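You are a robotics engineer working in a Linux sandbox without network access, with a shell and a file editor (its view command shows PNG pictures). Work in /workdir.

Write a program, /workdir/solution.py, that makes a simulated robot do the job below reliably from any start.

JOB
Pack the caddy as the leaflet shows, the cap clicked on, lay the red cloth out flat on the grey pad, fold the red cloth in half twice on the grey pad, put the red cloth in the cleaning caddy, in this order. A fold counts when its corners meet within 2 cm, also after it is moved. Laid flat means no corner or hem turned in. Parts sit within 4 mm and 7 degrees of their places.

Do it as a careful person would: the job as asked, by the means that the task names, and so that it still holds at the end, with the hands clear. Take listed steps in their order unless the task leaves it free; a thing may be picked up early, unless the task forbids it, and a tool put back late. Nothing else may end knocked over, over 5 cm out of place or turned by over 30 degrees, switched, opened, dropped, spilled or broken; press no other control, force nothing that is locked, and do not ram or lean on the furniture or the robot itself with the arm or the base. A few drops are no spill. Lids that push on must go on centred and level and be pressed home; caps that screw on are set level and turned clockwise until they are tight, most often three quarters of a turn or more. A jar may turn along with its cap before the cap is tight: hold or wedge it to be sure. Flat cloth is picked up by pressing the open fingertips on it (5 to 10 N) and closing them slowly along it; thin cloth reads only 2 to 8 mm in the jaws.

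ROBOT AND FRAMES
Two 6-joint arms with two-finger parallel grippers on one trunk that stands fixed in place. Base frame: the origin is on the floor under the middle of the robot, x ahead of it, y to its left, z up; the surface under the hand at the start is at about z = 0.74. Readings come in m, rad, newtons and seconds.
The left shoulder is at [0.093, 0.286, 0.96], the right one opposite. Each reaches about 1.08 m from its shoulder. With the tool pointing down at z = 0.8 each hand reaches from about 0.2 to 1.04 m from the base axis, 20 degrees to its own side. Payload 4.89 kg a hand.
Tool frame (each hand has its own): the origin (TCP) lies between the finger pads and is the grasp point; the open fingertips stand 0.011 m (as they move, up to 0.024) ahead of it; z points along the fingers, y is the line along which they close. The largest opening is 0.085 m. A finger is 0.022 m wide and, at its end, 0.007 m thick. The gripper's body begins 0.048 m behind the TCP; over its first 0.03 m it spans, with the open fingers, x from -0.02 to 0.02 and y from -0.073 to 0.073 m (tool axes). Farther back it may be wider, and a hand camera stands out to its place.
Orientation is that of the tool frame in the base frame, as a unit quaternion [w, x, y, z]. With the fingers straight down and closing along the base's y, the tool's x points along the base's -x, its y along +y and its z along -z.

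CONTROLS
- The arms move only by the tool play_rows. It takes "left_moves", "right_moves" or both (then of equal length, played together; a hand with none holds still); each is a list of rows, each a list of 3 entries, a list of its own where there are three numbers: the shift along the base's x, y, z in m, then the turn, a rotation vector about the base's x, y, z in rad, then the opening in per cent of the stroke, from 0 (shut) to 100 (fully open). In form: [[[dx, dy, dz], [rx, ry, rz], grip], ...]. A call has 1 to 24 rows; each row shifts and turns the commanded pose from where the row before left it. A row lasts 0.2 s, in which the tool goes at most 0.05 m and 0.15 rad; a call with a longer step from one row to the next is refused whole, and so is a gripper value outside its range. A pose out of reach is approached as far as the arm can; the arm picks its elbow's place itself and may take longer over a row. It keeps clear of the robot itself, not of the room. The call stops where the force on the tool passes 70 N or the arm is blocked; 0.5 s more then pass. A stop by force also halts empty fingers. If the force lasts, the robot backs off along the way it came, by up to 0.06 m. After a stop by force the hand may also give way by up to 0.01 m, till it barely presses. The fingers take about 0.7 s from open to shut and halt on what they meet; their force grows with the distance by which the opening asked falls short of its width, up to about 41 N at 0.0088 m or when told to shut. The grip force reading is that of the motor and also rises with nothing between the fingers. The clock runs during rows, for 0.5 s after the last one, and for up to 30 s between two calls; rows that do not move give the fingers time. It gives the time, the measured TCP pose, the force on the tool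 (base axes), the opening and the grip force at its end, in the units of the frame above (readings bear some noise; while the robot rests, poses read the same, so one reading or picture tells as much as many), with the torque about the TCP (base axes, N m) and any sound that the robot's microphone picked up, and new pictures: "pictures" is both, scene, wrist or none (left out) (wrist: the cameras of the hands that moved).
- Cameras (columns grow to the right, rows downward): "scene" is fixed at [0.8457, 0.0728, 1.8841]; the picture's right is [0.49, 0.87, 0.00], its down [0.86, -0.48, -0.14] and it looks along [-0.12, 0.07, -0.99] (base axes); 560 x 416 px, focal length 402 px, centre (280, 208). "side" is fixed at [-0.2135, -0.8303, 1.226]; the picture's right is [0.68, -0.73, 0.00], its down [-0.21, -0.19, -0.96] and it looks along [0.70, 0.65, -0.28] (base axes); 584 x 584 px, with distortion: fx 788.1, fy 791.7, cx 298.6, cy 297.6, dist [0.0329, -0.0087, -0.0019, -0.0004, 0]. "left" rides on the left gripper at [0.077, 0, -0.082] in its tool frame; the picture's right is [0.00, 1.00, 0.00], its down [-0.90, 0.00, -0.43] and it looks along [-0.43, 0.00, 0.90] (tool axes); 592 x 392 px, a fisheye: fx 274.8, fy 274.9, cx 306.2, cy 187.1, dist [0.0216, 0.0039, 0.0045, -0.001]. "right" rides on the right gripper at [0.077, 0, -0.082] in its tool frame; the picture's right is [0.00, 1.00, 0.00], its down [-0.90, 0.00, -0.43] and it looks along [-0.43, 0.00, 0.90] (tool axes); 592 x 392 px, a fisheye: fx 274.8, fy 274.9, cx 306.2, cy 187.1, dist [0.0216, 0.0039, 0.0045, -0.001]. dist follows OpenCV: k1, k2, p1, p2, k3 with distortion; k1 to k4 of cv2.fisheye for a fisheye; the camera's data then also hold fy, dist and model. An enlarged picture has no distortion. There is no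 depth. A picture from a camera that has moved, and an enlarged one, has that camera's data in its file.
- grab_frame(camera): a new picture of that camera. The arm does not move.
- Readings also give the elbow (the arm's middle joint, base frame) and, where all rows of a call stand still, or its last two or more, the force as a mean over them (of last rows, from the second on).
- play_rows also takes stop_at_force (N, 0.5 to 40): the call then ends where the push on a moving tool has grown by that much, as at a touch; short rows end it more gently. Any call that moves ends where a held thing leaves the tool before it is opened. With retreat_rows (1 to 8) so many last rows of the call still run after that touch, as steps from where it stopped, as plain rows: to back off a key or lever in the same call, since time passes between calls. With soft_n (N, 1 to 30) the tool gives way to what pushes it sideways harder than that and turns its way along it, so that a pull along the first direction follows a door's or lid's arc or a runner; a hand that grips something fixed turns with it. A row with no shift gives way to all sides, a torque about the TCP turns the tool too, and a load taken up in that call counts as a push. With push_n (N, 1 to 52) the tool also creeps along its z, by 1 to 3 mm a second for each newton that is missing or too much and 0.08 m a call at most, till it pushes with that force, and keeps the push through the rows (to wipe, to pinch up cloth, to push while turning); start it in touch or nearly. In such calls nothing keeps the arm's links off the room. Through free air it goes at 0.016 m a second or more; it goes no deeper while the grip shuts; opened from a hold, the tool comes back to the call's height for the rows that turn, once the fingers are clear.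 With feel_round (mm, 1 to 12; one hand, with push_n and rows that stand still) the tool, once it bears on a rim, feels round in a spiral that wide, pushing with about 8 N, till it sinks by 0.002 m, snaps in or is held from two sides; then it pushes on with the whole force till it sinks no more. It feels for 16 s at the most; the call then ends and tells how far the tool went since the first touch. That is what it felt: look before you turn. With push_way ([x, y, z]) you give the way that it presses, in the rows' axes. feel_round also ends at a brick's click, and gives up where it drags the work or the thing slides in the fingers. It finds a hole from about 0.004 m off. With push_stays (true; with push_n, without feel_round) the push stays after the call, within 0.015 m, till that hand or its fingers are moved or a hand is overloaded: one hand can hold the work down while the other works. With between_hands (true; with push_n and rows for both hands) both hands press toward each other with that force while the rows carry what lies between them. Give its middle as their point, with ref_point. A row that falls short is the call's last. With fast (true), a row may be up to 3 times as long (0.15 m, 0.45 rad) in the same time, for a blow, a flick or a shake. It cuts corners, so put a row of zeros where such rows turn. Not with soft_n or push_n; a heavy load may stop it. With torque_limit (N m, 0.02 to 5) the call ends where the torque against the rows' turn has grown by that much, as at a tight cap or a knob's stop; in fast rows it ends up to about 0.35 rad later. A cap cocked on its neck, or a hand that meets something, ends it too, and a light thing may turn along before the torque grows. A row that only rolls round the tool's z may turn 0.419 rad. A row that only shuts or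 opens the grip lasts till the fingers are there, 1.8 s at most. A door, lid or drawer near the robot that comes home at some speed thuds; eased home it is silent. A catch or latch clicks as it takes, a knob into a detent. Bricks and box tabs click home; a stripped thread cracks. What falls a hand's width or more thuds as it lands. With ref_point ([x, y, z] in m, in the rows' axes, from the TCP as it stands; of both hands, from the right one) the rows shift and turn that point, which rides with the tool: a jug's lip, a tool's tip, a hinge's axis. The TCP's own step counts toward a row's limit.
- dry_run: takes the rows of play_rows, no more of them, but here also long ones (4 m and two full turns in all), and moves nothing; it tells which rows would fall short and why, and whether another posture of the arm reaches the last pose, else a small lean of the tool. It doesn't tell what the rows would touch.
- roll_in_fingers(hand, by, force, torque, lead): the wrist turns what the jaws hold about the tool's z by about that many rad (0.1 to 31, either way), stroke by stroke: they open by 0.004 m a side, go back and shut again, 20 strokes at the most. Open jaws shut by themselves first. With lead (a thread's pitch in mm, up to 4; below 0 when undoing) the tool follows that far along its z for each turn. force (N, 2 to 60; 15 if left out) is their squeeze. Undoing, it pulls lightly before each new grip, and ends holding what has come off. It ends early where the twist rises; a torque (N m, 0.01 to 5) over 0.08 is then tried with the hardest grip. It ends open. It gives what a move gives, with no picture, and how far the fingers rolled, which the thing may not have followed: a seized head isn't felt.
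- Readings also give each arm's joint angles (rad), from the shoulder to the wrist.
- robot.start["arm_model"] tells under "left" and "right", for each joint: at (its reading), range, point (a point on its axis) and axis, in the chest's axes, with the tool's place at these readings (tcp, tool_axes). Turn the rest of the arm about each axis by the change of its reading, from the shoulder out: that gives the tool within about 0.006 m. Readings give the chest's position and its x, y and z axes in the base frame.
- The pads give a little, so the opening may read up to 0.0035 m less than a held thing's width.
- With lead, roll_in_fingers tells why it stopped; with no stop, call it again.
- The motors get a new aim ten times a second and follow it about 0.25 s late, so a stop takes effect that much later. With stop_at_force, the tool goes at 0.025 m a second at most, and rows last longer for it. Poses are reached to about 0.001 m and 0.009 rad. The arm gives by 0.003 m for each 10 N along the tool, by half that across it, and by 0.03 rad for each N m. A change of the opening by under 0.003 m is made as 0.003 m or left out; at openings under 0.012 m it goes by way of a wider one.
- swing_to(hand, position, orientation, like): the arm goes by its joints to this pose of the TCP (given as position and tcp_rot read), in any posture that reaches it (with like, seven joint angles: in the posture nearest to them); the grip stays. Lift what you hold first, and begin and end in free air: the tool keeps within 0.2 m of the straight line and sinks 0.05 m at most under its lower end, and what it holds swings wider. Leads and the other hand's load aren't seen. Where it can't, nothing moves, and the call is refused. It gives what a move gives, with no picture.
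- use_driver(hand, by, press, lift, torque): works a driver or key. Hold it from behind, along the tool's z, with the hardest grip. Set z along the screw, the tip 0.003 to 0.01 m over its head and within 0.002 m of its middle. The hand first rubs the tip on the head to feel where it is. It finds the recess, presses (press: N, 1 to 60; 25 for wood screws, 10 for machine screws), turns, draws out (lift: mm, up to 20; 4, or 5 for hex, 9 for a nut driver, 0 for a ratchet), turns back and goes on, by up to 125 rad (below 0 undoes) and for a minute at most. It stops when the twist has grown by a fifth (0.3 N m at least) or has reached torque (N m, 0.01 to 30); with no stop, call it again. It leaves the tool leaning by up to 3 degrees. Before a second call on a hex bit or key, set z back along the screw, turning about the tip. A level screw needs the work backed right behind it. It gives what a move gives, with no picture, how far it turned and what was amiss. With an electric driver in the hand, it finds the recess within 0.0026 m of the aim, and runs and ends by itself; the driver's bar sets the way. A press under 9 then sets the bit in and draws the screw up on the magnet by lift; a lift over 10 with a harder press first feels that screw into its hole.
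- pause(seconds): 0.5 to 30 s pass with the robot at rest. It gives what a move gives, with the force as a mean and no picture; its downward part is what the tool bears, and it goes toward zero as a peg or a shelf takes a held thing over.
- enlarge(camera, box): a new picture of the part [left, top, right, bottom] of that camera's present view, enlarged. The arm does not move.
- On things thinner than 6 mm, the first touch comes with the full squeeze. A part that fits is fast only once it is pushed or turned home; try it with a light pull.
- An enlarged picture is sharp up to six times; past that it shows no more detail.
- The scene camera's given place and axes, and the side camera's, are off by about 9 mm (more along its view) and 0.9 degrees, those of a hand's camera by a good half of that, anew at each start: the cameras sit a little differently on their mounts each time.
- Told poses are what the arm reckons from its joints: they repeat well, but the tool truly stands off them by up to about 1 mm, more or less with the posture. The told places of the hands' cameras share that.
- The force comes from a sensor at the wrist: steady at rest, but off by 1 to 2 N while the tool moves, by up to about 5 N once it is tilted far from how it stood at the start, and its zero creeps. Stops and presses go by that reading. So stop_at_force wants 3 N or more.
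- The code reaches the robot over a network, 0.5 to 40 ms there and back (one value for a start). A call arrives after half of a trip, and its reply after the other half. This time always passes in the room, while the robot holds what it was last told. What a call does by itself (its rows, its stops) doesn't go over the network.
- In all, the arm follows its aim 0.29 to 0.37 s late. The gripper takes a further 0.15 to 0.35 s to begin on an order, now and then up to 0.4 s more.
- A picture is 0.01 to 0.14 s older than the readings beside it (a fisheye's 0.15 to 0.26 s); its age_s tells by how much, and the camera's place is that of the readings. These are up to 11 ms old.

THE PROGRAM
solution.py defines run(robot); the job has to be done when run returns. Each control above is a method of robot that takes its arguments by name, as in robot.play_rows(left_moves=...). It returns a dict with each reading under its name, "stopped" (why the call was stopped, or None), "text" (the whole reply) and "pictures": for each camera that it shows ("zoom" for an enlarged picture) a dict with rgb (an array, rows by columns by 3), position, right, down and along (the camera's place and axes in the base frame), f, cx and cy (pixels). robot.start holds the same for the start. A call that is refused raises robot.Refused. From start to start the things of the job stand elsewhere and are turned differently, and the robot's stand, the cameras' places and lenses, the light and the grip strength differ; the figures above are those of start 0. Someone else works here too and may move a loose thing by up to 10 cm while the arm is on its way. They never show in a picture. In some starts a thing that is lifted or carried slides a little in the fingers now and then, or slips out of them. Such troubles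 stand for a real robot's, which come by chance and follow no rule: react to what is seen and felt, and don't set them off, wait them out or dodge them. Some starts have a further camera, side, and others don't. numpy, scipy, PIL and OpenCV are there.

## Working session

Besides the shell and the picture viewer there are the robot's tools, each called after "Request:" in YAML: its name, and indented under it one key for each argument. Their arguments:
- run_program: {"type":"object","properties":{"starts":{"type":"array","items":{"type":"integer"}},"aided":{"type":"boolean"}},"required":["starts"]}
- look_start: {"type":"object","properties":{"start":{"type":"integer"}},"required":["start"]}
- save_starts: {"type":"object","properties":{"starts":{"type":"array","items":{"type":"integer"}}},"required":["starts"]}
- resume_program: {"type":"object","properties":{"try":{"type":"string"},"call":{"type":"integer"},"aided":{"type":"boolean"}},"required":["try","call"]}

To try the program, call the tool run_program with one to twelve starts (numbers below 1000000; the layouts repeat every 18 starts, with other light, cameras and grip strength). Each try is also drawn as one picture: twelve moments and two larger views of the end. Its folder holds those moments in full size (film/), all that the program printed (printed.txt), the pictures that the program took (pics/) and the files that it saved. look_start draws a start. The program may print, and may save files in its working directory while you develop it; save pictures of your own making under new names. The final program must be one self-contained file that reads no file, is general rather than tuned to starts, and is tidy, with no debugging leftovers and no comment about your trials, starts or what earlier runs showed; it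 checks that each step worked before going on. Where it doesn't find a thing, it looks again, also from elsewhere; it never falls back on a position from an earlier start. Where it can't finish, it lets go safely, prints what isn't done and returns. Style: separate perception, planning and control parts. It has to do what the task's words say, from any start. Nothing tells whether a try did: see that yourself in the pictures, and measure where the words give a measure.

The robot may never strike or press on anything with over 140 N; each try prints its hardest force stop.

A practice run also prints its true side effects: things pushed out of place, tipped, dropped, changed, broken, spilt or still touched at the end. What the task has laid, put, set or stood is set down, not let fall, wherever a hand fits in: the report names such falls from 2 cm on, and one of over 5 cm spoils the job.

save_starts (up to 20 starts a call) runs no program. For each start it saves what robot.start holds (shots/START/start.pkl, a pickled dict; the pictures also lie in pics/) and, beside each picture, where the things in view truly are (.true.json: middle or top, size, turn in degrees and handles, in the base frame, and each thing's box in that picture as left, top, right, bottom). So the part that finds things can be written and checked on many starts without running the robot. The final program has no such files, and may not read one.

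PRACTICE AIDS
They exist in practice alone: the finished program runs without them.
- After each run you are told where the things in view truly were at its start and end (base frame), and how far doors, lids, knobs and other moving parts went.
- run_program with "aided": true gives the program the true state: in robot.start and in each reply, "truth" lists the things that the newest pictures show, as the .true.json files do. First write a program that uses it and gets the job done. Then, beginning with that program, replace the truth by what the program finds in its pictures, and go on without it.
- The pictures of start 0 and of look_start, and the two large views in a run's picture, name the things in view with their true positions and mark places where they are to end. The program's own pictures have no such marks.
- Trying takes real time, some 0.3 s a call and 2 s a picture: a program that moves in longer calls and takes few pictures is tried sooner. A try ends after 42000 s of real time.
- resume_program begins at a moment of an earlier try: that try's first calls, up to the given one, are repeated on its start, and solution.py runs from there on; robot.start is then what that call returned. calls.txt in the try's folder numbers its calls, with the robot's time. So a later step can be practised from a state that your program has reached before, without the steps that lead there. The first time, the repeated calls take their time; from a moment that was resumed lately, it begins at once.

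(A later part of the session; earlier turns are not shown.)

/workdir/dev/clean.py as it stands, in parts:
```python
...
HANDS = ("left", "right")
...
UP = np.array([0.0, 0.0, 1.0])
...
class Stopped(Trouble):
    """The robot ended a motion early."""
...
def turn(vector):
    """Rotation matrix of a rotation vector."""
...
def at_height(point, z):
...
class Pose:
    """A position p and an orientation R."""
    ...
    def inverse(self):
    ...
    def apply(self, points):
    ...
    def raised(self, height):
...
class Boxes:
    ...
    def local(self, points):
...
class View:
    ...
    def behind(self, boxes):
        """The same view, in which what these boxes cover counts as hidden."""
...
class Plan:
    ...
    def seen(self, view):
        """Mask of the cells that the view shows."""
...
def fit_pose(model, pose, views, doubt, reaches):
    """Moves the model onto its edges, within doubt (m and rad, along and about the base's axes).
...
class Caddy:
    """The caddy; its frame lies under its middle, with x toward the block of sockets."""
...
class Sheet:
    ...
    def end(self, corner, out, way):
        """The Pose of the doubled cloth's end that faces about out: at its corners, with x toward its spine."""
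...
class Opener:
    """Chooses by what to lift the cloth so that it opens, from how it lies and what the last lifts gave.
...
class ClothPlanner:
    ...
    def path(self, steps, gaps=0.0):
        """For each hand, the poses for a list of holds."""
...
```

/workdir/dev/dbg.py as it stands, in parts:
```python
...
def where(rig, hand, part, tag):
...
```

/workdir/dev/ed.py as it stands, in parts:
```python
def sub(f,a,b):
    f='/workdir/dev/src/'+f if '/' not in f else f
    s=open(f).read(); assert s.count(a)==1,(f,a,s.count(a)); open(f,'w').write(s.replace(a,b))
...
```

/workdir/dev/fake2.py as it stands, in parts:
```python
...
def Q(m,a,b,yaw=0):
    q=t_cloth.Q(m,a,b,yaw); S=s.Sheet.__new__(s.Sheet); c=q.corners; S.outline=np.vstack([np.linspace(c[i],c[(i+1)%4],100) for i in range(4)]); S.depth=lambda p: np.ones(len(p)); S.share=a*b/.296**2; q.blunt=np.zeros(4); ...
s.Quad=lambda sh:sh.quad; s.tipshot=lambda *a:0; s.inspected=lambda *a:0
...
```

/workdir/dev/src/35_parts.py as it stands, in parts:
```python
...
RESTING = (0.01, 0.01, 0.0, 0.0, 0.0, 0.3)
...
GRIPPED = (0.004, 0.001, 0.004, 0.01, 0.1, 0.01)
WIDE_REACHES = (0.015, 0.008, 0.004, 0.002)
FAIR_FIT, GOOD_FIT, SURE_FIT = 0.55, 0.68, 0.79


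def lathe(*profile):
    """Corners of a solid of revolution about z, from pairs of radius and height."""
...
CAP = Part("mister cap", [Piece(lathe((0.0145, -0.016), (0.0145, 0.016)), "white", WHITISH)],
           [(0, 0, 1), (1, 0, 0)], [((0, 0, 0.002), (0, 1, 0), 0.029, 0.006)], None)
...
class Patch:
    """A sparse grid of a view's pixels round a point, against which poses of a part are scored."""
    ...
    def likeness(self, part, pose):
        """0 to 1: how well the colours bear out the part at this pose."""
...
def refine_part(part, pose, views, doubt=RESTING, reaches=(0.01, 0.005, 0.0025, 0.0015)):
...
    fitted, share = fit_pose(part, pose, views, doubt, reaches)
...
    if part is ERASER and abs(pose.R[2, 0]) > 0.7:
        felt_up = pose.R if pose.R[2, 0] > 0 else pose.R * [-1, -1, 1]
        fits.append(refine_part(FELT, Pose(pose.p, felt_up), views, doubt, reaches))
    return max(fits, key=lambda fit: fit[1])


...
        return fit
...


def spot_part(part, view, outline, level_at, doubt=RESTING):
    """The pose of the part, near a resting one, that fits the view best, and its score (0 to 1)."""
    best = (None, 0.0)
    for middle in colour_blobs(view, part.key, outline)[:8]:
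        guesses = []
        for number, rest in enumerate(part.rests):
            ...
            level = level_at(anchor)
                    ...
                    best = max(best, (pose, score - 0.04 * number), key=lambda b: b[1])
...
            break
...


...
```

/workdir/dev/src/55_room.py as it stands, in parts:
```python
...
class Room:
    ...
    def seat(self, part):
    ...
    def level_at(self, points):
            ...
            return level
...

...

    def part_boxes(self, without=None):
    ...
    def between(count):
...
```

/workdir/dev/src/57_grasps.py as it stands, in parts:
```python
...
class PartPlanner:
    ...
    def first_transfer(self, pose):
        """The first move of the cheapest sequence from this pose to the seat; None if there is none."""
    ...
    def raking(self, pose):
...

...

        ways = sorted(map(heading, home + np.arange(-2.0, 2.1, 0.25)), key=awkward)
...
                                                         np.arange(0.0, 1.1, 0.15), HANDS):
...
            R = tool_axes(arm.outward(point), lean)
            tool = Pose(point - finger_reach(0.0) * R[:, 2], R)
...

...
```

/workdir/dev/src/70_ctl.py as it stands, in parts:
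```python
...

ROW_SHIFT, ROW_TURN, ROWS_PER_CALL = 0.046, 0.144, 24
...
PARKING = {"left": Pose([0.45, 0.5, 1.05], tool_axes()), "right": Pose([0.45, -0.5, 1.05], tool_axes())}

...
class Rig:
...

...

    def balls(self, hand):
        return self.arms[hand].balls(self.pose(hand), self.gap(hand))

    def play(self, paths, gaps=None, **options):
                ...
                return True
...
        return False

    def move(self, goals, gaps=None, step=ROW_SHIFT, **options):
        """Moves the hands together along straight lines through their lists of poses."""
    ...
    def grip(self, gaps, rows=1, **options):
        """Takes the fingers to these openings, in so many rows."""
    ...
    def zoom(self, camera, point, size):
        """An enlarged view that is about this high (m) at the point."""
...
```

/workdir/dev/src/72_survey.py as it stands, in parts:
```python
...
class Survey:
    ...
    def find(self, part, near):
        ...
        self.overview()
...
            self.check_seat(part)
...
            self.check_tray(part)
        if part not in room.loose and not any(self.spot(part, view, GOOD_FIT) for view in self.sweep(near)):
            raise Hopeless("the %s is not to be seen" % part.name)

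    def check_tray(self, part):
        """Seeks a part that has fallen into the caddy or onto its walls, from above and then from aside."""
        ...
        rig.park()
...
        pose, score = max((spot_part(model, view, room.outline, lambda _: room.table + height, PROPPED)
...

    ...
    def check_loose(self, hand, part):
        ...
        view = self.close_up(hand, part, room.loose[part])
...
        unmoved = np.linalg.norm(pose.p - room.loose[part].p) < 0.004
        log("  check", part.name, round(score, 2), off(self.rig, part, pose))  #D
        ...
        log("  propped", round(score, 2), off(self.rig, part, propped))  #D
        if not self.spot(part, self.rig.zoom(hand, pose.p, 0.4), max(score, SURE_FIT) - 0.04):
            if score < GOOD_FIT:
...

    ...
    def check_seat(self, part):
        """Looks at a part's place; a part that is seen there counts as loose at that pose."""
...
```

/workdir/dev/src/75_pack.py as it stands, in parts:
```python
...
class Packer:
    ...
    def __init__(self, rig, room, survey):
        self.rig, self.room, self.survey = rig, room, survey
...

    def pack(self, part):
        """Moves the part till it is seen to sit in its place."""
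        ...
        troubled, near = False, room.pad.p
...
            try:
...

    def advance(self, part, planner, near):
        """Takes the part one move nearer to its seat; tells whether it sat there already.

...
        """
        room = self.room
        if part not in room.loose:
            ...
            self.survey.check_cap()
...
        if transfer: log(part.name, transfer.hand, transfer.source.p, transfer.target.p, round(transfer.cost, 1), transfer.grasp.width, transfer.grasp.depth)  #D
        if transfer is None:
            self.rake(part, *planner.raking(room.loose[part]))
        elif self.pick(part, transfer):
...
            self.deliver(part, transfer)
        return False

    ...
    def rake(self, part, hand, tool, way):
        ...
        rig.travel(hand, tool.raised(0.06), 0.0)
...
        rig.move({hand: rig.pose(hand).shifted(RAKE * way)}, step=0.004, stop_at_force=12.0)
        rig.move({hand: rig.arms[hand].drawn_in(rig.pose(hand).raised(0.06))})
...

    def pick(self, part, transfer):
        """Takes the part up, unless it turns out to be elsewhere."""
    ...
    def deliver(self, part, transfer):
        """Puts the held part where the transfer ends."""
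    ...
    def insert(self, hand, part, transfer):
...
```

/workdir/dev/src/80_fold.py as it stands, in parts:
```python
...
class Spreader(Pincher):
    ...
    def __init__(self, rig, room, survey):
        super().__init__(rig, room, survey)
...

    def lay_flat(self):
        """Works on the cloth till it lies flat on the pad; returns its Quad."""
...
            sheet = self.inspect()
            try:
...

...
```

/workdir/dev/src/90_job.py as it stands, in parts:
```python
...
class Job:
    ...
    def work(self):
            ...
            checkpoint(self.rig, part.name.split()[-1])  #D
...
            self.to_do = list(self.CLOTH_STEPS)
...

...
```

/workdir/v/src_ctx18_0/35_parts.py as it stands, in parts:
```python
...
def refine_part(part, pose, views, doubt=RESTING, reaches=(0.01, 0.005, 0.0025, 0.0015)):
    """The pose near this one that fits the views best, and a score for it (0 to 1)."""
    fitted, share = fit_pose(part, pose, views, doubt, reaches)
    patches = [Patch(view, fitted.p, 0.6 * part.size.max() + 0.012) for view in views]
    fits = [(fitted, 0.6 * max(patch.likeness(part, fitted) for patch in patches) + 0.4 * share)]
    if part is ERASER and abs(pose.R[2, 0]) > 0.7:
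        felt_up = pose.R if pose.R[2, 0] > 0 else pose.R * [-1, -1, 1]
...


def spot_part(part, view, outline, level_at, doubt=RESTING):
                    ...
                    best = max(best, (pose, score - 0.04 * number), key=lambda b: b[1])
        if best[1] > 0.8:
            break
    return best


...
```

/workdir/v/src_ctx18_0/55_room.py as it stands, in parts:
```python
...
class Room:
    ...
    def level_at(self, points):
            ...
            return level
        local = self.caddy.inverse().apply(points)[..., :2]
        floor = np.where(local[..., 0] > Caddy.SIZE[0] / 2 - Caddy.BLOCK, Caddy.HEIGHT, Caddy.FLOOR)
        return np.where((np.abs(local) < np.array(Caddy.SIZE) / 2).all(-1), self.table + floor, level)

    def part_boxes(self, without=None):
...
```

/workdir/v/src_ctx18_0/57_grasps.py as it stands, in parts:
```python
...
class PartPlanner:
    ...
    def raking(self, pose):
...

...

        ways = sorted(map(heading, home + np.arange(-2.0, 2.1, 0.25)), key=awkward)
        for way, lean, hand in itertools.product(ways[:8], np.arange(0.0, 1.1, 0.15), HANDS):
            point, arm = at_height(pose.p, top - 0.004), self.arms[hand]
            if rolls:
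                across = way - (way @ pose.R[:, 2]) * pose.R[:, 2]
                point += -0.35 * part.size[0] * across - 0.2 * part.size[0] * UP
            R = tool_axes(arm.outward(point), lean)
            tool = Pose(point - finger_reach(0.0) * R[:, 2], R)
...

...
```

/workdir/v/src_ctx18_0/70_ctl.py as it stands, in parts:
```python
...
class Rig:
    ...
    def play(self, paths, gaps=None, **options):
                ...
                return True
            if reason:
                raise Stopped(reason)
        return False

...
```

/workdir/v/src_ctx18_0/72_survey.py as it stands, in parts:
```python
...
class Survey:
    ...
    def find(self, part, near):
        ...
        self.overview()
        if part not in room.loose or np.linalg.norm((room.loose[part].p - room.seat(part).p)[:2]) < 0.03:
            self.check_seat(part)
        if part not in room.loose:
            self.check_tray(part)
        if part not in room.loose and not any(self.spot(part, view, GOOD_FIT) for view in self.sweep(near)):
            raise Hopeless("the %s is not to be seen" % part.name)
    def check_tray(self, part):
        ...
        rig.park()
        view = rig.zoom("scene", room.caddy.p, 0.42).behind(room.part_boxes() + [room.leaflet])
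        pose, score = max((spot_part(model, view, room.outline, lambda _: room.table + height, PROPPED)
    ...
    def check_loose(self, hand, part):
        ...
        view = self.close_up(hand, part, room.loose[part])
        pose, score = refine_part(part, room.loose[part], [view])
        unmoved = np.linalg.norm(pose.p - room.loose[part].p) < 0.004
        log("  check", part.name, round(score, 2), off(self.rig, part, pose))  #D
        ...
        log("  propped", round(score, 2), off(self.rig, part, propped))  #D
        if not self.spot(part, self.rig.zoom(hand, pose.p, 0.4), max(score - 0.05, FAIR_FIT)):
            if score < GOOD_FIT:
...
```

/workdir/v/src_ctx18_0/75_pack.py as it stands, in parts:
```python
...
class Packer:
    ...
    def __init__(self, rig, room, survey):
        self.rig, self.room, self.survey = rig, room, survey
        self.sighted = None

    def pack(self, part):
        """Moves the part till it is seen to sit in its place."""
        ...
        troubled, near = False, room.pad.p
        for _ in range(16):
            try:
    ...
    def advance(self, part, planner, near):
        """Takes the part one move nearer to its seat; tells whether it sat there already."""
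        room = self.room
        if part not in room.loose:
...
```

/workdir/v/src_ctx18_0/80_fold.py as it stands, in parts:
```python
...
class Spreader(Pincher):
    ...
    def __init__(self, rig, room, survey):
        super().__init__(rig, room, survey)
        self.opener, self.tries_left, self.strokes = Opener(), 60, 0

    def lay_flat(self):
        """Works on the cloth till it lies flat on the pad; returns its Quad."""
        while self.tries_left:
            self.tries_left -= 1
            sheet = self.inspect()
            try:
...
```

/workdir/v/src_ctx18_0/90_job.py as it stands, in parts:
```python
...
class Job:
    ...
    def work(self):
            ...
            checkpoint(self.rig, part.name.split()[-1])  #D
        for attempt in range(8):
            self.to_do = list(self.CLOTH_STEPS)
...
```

```bash
cd /workdir/dev; grep -n "out of reach" src/70_ctl.py; cat > /tmp/e12.py <<'EOF'
import sys; sys.path.insert(0,'/workdir/dev')
from ed import *
between('70_ctl.py','''            if reason:
                raise Stopped(reason)
''','        return False\n\n    def move','''            if reason or "out of reach" in self.reading["text"]:
                raise Stopped(reason or "a pose was out of reach")
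''')
# ---- parts
sub('35_parts.py','''WIDE_REACHES = (0.015, 0.008, 0.004, 0.002)
''','''WIDE_REACHES = (0.015, 0.008, 0.004, 0.002)
FAIR_FIT, GOOD_FIT, SURE_FIT = 0.55, 0.68, 0.79
''')
sub('72_survey.py','''FAIR_FIT, GOOD_FIT, SURE_FIT = 0.55, 0.68, 0.79


''','')
sub('35_parts.py','''    """The pose near this one that fits the views best, and a score for it (0 to 1)."""
    fitted, share = fit_pose(part, pose, views, doubt, reaches)
    patches = [Patch(view, fitted.p, 0.6 * part.size.max() + 0.012) for view in views]
    fits = [(fitted, 0.6 * max(patch.likeness(part, fitted) for patch in patches) + 0.4 * share)]
''','''    """The pose near this one that fits the views best, and a score (0 to 1) that trusts the last view most."""
    fitted, share = fit_pose(part, pose, views, doubt, reaches)
    patch = Patch(views[-1], fitted.p, 0.6 * part.size.max() + 0.012)
    fits = [(fitted, 0.6 * patch.likeness(part, fitted) + 0.4 * share)]
''')
sub('35_parts.py','''def spot_part(part, view, outline, level_at, doubt=RESTING):
''','''def reconsider(part, fit, view, doubt=RESTING):
    """A poor fit of a long part that lies, or a better one: shifted along it, or turned end for end."""
    pose, score = fit
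    if pose is None or score > SURE_FIT or part is CAP or abs(pose.R[2, 2]) > 0.5:
        return fit
    rivals = [refine_part(part, Pose(pose.p + run * at_height(pose.R[:, 2], 0.0), turn(UP * angle) @ pose.R),
                          [view], doubt, WIDE_REACHES)
              for angle in (0.0, math.pi) for run in (-0.03, -0.012, 0.012, 0.03)]
    return max([fit] + rivals, key=lambda rival: rival[1] - 0.04 * (rival is not fit))


def spot_part(part, view, outline, level_at, doubt=RESTING):
''')
sub('35_parts.py','''        if best[1] > 0.8:
            break
    return best
''','''        if best[1] > SURE_FIT:
            break
    return reconsider(part, best, view, doubt)
''')
sub('72_survey.py','''        pose, score = refine_part(part, room.loose[part], [view])
        unmoved''','''        pose, score = reconsider(part, refine_part(part, room.loose[part], [view]), view)
        unmoved''')
sub('72_survey.py','''max(score - 0.05, FAIR_FIT)):''','''max(score, SURE_FIT) - 0.04):''')
sub('72_survey.py','''        if part not in room.loose or np.linalg.norm((room.loose[part].p - room.seat(part).p)[:2]) < 0.03:
            self.check_seat(part)
        if part not in room.loose:
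            self.check_tray(part)
''','''        seen = room.loose.get(part)
        if seen is None or np.linalg.norm((seen.p - room.seat(part).p)[:2]) < 0.03:
            self.check_seat(part)
        if room.loose.get(part) is seen and (seen is None or room.in_caddy(seen.p, 0.015)):
            self.check_tray(part)
''')
sub('72_survey.py','''        view = rig.zoom("scene", room.caddy.p, 0.42).behind(room.part_boxes() + [room.leaflet])''',
'''        view = rig.zoom("scene", room.caddy.p, 0.42).behind(room.part_boxes(part) + [room.leaflet])''')
sub('55_room.py','''        local = self.caddy.inverse().apply(points)[..., :2]
        floor = np.where(local[..., 0] > Caddy.SIZE[0] / 2 - Caddy.BLOCK, Caddy.HEIGHT, Caddy.FLOOR)
        return np.where((np.abs(local) < np.array(Caddy.SIZE) / 2).all(-1), self.table + floor, level)
''','''        on_block = self.caddy.inverse().apply(points)[..., 0] > Caddy.SIZE[0] / 2 - Caddy.BLOCK
        return np.where(self.in_caddy(points), self.table + np.where(on_block, Caddy.HEIGHT, Caddy.FLOOR), level)

    def in_caddy(self, points, margin=0.0):
        return (np.abs(self.caddy.inverse().apply(points)[..., :2]) < np.array(Caddy.SIZE) / 2 + margin).all(-1)
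''')
# ---- raking
sub('57_grasps.py','''        for way, lean, hand in itertools.product(ways[:8], np.arange(0.0, 1.1, 0.15), HANDS):
            point, arm = at_height(pose.p, top - 0.004), self.arms[hand]
            if rolls:
                across = way - (way @ pose.R[:, 2]) * pose.R[:, 2]
                point += -0.35 * part.size[0] * across - 0.2 * part.size[0] * UP
''','''        for behind, way, lean, hand in itertools.product((0.7, 0.55, 0.4) if rolls else (0.0,), ways[:8],
                                                         np.arange(0.0, 1.1, 0.15), HANDS):
            arm, across = self.arms[hand], way - (way @ pose.R[:, 2]) * pose.R[:, 2]
            point = at_height(pose.p, top - 0.004) - behind * part.size[0] * (across + 0.4 * UP)
''')
sub('75_pack.py','''        rig.move({hand: tool.raised(0.025)}, step=0.01, stop_at_force=4.0)
        rig.move({hand: tool.raised(-0.004)}, step=0.002, stop_at_force=4.0)
''','''        if (rig.move({hand: tool.raised(0.025)}, step=0.01, stop_at_force=4.0)
                or rig.move({hand: tool.raised(-0.004)}, step=0.002, stop_at_force=4.0)):
            rig.grip({hand: 0.0}, rows=6, push_n=5.0, push_way=[0, 0, -1])
''')
sub('75_pack.py','''        self.sighted = None

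''','''        self.sighted, self.misses = None, 0

''')
sub('75_pack.py','for _ in range(16):','for _ in range(30):')
sub('75_pack.py','''        transfer = planner.first_transfer(room.loose[part])
''','''        self.misses += 1
        transfer = planner.first_transfer(room.loose[part]) if self.misses % 5 else None
''')
sub('75_pack.py','''        elif self.pick(part, transfer):
            self.deliver(part, transfer)
''','''        elif self.pick(part, transfer):
            self.misses = 0
            self.deliver(part, transfer)
''')
sub('75_pack.py','''        """Takes the part one move nearer to its seat; tells whether it sat there already."""
''','''        """Takes the part one move nearer to its seat; tells whether it sat there already.

        A part that no hand can take, or that has been missed several times running, is raked out first.
        """
''')
# ---- time budget
sub('70_ctl.py','''ROW_SHIFT, ROW_TURN, ROWS_PER_CALL = 0.046, 0.144, 24
''','''ROW_SHIFT, ROW_TURN, ROWS_PER_CALL = 0.046, 0.144, 24
PATIENCE = 2400.0  # s after which no new attempt is begun
''')
sub('70_ctl.py','''    def balls(self, hand):
''','''    def attempts(self, count):
        """Counts attempts, as long as there is time for them."""
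        return itertools.takewhile(lambda _: self.reading["time_s"] < PATIENCE, range(count))

    def balls(self, hand):
''')
sub('75_pack.py','for _ in range(30):','for _ in self.rig.attempts(30):')
sub('80_fold.py','''        self.opener, self.tries_left, self.strokes = Opener(), 60, 0
''','''        self.opener, self.strokes = Opener(), 0
''')
sub('80_fold.py','''        while self.tries_left:
            self.tries_left -= 1
''','''        for _ in self.rig.attempts(60):
''')
sub('90_job.py','for attempt in range(8):','for attempt in self.rig.attempts(8):')
EOF
python3 /tmp/e12.py && sed -i 's/side\*0.12\b/side*0.132/; s/sd\*0.12,/sd*0.132,/' fake2.py && python3 var.py '{}' 7500 && python3 build.py dbg.py v_.py && python3 undef.py clean.py; sed -i "s/q.blunt=np.zeros(4);/q.blunt=np.zeros(4); q.lacking=np.full(4,0.014);/" fake2.py; time python3 fake2.py 0 1 4 5 7 9 10 11 14 17
```

```text
79:                    and "out of reach" in self.reading["text"]:
80:                raise Stopped("a pose was out of reach")
3364 lines
unused local model in fit_pose
unused local c in lambda
unused local pose in misses
unused local corrections in misses
unused local pose in spot
unused local pose in boxes
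unused local angles in lathe
unused local pose in boxes
unused local eye in first_hits
unused local rays in first_hits
unused local count in colour_blobs
unused local view in reconsider
unused local doubt in reconsider
unused local count in segment
unused local run in evenly
unused local x in hand_balls
unused local without in part_boxes
unused local margin in route
unused local point in first_transfer
unused local shift in shifted
unused local span in spanned
unused local t in course
unused local end in hem_grab
unused local point in hem_grab
unused local out in hem_grab
unused local inside in tip_grab
unused local back in hanging
unused local height in hanging
unused local angle in leaning
unused local motion in sliding
unused local side in sliding
unused local yaw in sliding
unused local motion in steered
unused local shifts in steered
unused local i in steered
unused local t in wringing
unused local chest in __init__
unused local rows in grip
unused local tips in in_hand
unused local view in check_seat
unused local rise in gather
unused local hold in gather
unused local depth in drag
unused local sunk in shove
unused globals []
unused attrs ['blue', 'red']
unknown attrs ['Refused', 'enlarge', 'equations', 'grab_frame', 'neighbors', 'pause', 'play_rows', 'simplices']
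long lines 0Traceback (most recent call last):
  File "/workdir/dev/fake2.py", line 4, in <module>
    from fake import *
  File "/workdir/dev/fake.py", line 3, in <module>
    import t_cloth, solution as s, numpy as np, pickle, copy
  File "/workdir/dev/t_cloth.py", line 3, in <module>
    D=pickle.load(open('t/sheets0.pkl','rb'))
                  ~~~~^^^^^^^^^^^^^^^^^^^^^^
FileNotFoundError: [Errno 2] No such file or directory: 't/sheets0.pkl'

real	0m0.375s
user	0m0.553s
sys	0m0.024s
```

```bash
cd /workdir/dev; cat t_cloth.py | head -30; cat fake.py; ls -la /workdir/runs/008_start0 2>/dev/null | head
```

```text
from t_hem import *
import time,lib
D=pickle.load(open('t/sheets0.pkl','rb'))
def moved(S,shift):
    S=copy.copy(S); S.plan=copy.copy(S.plan); S.plan.origin=S.plan.origin+shift[:2]; S.outline=S.outline+at_height(shift,0); return S
class Q:
    def __init__(s,m,a,b,yaw=0):
        R=turn(UP*yaw); s.corners=m+np.array([[a,-b,0],[a,b,0],[-a,b,0],[-a,-b,0]])@R.T/2; s.outs=[R@heading(i*math.pi/2) for i in range(4)]; s.middle=m; s.lengths=np.array([b,a,b,a])
    def midpoint(s,e): return (s.corners[e]+s.corners[(e+1)%4])/2
def desc(c): return 'NONE' if c is None else 'cost %.1f %s %s'%(c.cost,'FLIP'*getattr(c,'flip',0),c.way[:2].round())+' '.join('%s %.2f>%.2f d%.0f'%(h[0],np.linalg.norm(x.tilt),np.linalg.norm(c.end[h].tilt),1000*x.draw) for h,x in c.start.items())
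def setup(s):
    st=pickle.load(open(f'/workdir/shots/{s}/start.pkl','rb')); R=FakeRig(st); T={}
    for f in glob.glob(f'/workdir/shots/{s}/pics/*.true.json'):
        for t in json.load(open(f))['things']: T.setdefault(t['name'],{}).update(t)
    room=Room(); room.pad=Pose(T['grey pad']['top']); room.caddy=Pose(room.pad.p+[-0.01,-0.31,-0.004]); room.packed=set(PARTS); room.outline=np.array([[-1,0,room.pad.p[0]-0.19]])
    room.leaflet=Box(Pose(room.pad.apply([0.2,0,0]),turn([0,0.55,0]))@Pose([0.05,0,0.16]),(0.1,0.46,0.38))
    return R,room,T
if __name__=='__main__':
  SH={i:rebuild(D[i][2]) for i in (0,2,4,10,1,14,22)}
  for s in map(int,sys.argv[1:]):
    R,room,T=setup(s); pl=ClothPlanner(R.arms,room); print(s,room.pad.p)
    for i,S in SH.items():
        m=np.array(T['red cloth']['centre']) if i in (0,2,4,10) else room.pad.p+[0,0.03,0]
        S=moved(S,m-S.outline.mean(0)); t0=time.time()
        for k,g in enumerate(spreading_grabs(S)):
            c=pl.spreading(g)
            if c and i!=22: break
            if i==22 and k<4: print('      hem',g.body.round(),desc(c))
            if i==22 and k==3: break
        print('  sheet',i,'grab',k,'unseen %.2f'%g.unseen,desc(c),'%.1fs'%(time.time()-t0))
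"""dry test of the cloth control with a kinematic stand-in robot"""
import sys; sys.path.insert(0,'/workdir'); import os; os.makedirs('/tmp/fk',exist_ok=True)
import t_cloth, solution as s, numpy as np, pickle, copy
from scipy.spatial.transform import Rotation
D=t_cloth.D; os.chdir('/tmp/fk'); open('log.txt','w')
class Bot:
    def __init__(b,st): b.start=st; b.r={k:copy.deepcopy(v) for k,v in st.items()}; b.r['stopped']=None; b.r['text']=''; b.rows=0
    def play_rows(b,**k):
        for h in s.HANDS:
            rows=k.get(h+'_moves',[]); assert len(rows)<=24
            for i,(d,r,g) in enumerate(rows):
                assert np.linalg.norm(d)<=0.05 and np.linalg.norm(r)<=0.15 and 0<=g<=100,(d,r,g)
                b.r[h+'_position']=(np.array(b.r[h+'_position'])+d).tolist(); w,x,y,z=b.r[h+'_tcp_rot']
                x,y,z,w=(Rotation.from_rotvec(r)*Rotation.from_quat([x,y,z,w])).as_quat(); b.r[h+'_tcp_rot']=[w,x,y,z]; b.r[h+'_finger_gap']=max(g*0.00085,0.008)
            if rows: b.r[h+'_wrist_force']=[0,0,k.get('push_n',0)]; n=len(rows)
        b.r['time_s']+=0.2*n+0.5
        if k.get('stop_at_force')==3.0 and abs(b.r['left_position'][1]-b.r['right_position'][1])>0.22: return dict(b.r,stopped='as much as was asked')
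        return dict(b.r)
    def pause(b,seconds): return dict(b.r)
s.TIPS[0]=False; s.hung=lambda *a:0; s.corners_now=lambda *a:0; s.balance=lambda *a:0; s.shot=lambda *a:0; s.checkpoint=lambda *a:0; s.corner_spread=lambda *a:0; s.LIMIT[0]=1e9
for n in map(int,sys.argv[1:]):
    R,room,T=t_cloth.setup(n); r2=s.Room(); r2.pad=s.Pose(room.pad.p); r2.caddy=s.Pose(room.caddy.p); r2.packed=set(s.PARTS); r2.leaflet=room.leaflet; r2.outline=np.array([[-1,0,room.pad.p[0]-0.19]])
    bot=Bot(pickle.load(open(f'/workdir/shots/{n}/start.pkl','rb'))); rig=s.Rig(bot,r2); f=s.Folder(rig,r2,None); rig.move(s.PARKING); m=r2.pad.p+[0,0.01,0.002]
    def tr(tag,fn):
        t=bot.r['time_s']
        try: fn(); rig.park()
        except s.Trouble as e:
            import traceback; print(n,tag,'TROUBLE',e,[(x.name,x.line[:50]) for x in traceback.extract_tb(e.__traceback__)][2:5]); f.free_hands()
        return '%s %.0f'%(tag,bot.r['time_s']-t)
    out=[]
    def Q(m,a,b,yaw=0):
        q=t_cloth.Q(m,a,b,yaw); S=s.Sheet.__new__(s.Sheet); c=q.corners; S.outline=np.vstack([np.linspace(c[i],c[(i+1)%4],100) for i in range(4)]); S.depth=lambda p: np.ones(len(p)); S.share=0.25; S.reach=lambda *a: 0.0; q.blunt=np.zeros(4); q.sheet=S; q.flaw=lambda f:None; return q
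    import glob
    cur=[Q(m,.2,.2)]; f.planner=s.ClothPlanner(rig.arms,r2); s.inspected=lambda *a:0
    def cloth(): rig.park(); return cur[0].sheet
    hol=[0]
    def hollow(h): hol[0]+=1; return hol[0]%3==0
    class Sv: track_caddy=staticmethod(lambda b: None); cloth_middle=staticmethod(lambda: m+[np.random.choice([-0.13,0,0]),0,0]); hollow_under=staticmethod(hollow)
    Sv.cloth=staticmethod(cloth); f.survey=Sv; s.Quad=lambda sh: cur[0]
    if os.environ.get('SPREAD'):
      cur[0]=Q(m+[-0.09,0.02,0],.2,.296,0.05)
      for fn in ['027_start0/sheet01','027_start0/sheet03','027_start4/sheet01','027_start4/sheet03','027_start4/sheet05','027_start4/sheet08','026_start0/sheet05','031_start3/sheet08']:
        S=t_cloth.rebuild(pickle.load(open(f'/workdir/runs/{fn}.pkl','rb'))); S.__class__=s.Sheet; S=t_cloth.moved(S,(np.array(T['red cloth']['centre']) if fn.endswith('01') else m+[-0.05,0.05,0])-S.outline.mean(0))
        if fn.startswith('031'): f.opener=s.Opener(corner=S.outline.mean(0)+[-0.06,0.07,0])
        g=f.opener.grabs(S,None)
        out.append(tr(fn[8:]+str([len(x.places) for x in g]),lambda: out.append(next((i for i,x in enumerate(g) if f.open_out(x)),'NO WAY'))))
    cur[0]=Q(m,.148,.148)
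    out.append(tr('f1',lambda: f.fold_once(Q(m,.296,.296))))
    for yaw in (0.02,-0.02): out.append(tr('f2',lambda: out.append(f.fold_again(Q(m+[-0.035,0,0],.148,.296,yaw))[1])))
    for side in (1,-1):
      cur[0]=Q(r2.caddy.apply(s.Caddy.TRAY_MIDDLE)+[0.01*side,0.005,0],.15,.15,-0.15*side)
      out.append(tr('stow%d'%side,lambda: f.stow(Q(m+[-0.035,0,0],.148,.148,-0.2*side),side)))
    print(n,out)
```

```bash
cd /workdir/dev; sed -i "s#^D=pickle.load(open('t/sheets0.pkl','rb'))#D=None#" t_cloth.py; head -8 t_hem.py; sed -i 's/^    bot=Bot(pickle.load(open(f.\/workdir\/shots\/{n}\/start.pkl.,.rb.))); rig=s.Rig(bot,r2); rig.move/&/' fake2.py; time python3 fake2.py 0 1 4 5 7 9 10 11 14 17
```

```text
from tools import *
def rebuild(d):
    S=Sheet.__new__(Sheet); n=d['rgb'].shape[0]
    S.plan=Plan(np.array([*(d['origin']+(n-1)*0.0005),d['z']]),n*0.001,0.001); S.rgb=d['rgb'].astype(np.float32); S.seen=d['seen']; S.colours=Colours(S.rgb)
    S.mask=S.segment(); S.share=S.mask.sum()*1e-6/CLOTH_SIDE**2
    contour=cv2.findContours(S.mask,cv2.RETR_EXTERNAL,cv2.CHAIN_APPROX_NONE)[0][0]
    S.outline=S.evenly(S.plan.point(contour[:,0])); return S
def picture(S,txt,crop=60):
0 [0.78  0.015 0.744] left ok 108 s
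1 [ 0.78  -0.135  0.744] right ok 112 s
4 [0.78  0.015 0.744] left ok 108 s
5 [ 0.83  -0.085  0.744] right ok 113 s
7 [0.78  0.015 0.744] left ok 108 s
9 [ 0.78  -0.035  0.744] right ok 112 s
10 [0.78  0.015 0.744] left ok 108 s
11 [0.78  0.065 0.744] left ok 109 s
14 [0.78  0.065 0.744] left ok 109 s
17 [ 0.83  -0.035  0.744] right ok 112 s
real	0m18.647s
user	0m18.690s
sys	0m0.148s
```

```bash
cd /workdir/dev; ls; wc -l src/*.py; ls ../runs | tail -15; head -c 600 ../solution.py
```

```text
b1.py
b2.py
b3.py
b_a.py
b_p.py
b_q.py
b_s.py
b_x1.py
b_y1.py
build.py
c1.py
clean.py
dbg.py
e1.py
e2.py
e3.py
e4.py
e5.py
e6.py
e7.py
e8.py
e9.py
ed.py
f1.py
f2.py
fake.py
fake2.py
fake_stow.py
fakebody.py
grid.py
lib.py
mk.py
mont.py
see.sh
show.sh
src
t_bot.py
t_brush.py
t_cal.py
t_cloth.py
t_col.py
t_data.py
t_elbow.py
t_end.py
t_felt.py
t_flat.py
t_folds.py
t_heap.py
t_heaps.py
t_held.py
t_hem.py
t_inhand.py
t_inhand2.py
t_lay.py
t_meas.py
t_parts.py
t_plan.py
t_prop.py
t_rake.py
t_sheet.py
tools.py
undef.py
v_.py
var.py
x_cloth.py
    31 src/00_head.py
   114 src/10_geom.py
   189 src/20_camera.py
   138 src/25_edges.py
   181 src/30_fixtures.py
   273 src/35_parts.py
   221 src/40_cloth.py
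   124 src/50_kin.py
   127 src/55_room.py
   172 src/57_grasps.py
   482 src/60_holds.py
   150 src/70_ctl.py
   314 src/72_survey.py
   235 src/75_pack.py
   366 src/80_fold.py
    68 src/90_job.py
  3185 total
044_start9
045_start9
046_start9
047_start36
047_start39
047_start40
047_start41
047_start42
047_start43
047_start44
047_start46
047_start47
047_start48
047_start51
047_start53
"""Pack the cleaning caddy, then spread, fold and stow the red cloth."""

import copy
import functools
import heapq
import itertools
import math

import cv2
import numpy as np
from scipy import ndimage
from scipy.spatial import ConvexHull
from scipy.spatial.distance import cdist
from scipy.spatial.transform import Rotation

HANDS = ("left", "right")
SIDES = {"left": 1.0, "right": -1.0}
STROKE = 0.085
UP = np.array([0.0, 0.0, 1.0])


class Trouble(Exception):
    """A step cannot go on as planned."""


class Stopped(Trouble):
    """The robot ended a motion early."""


class Hopeless(Exception)
```

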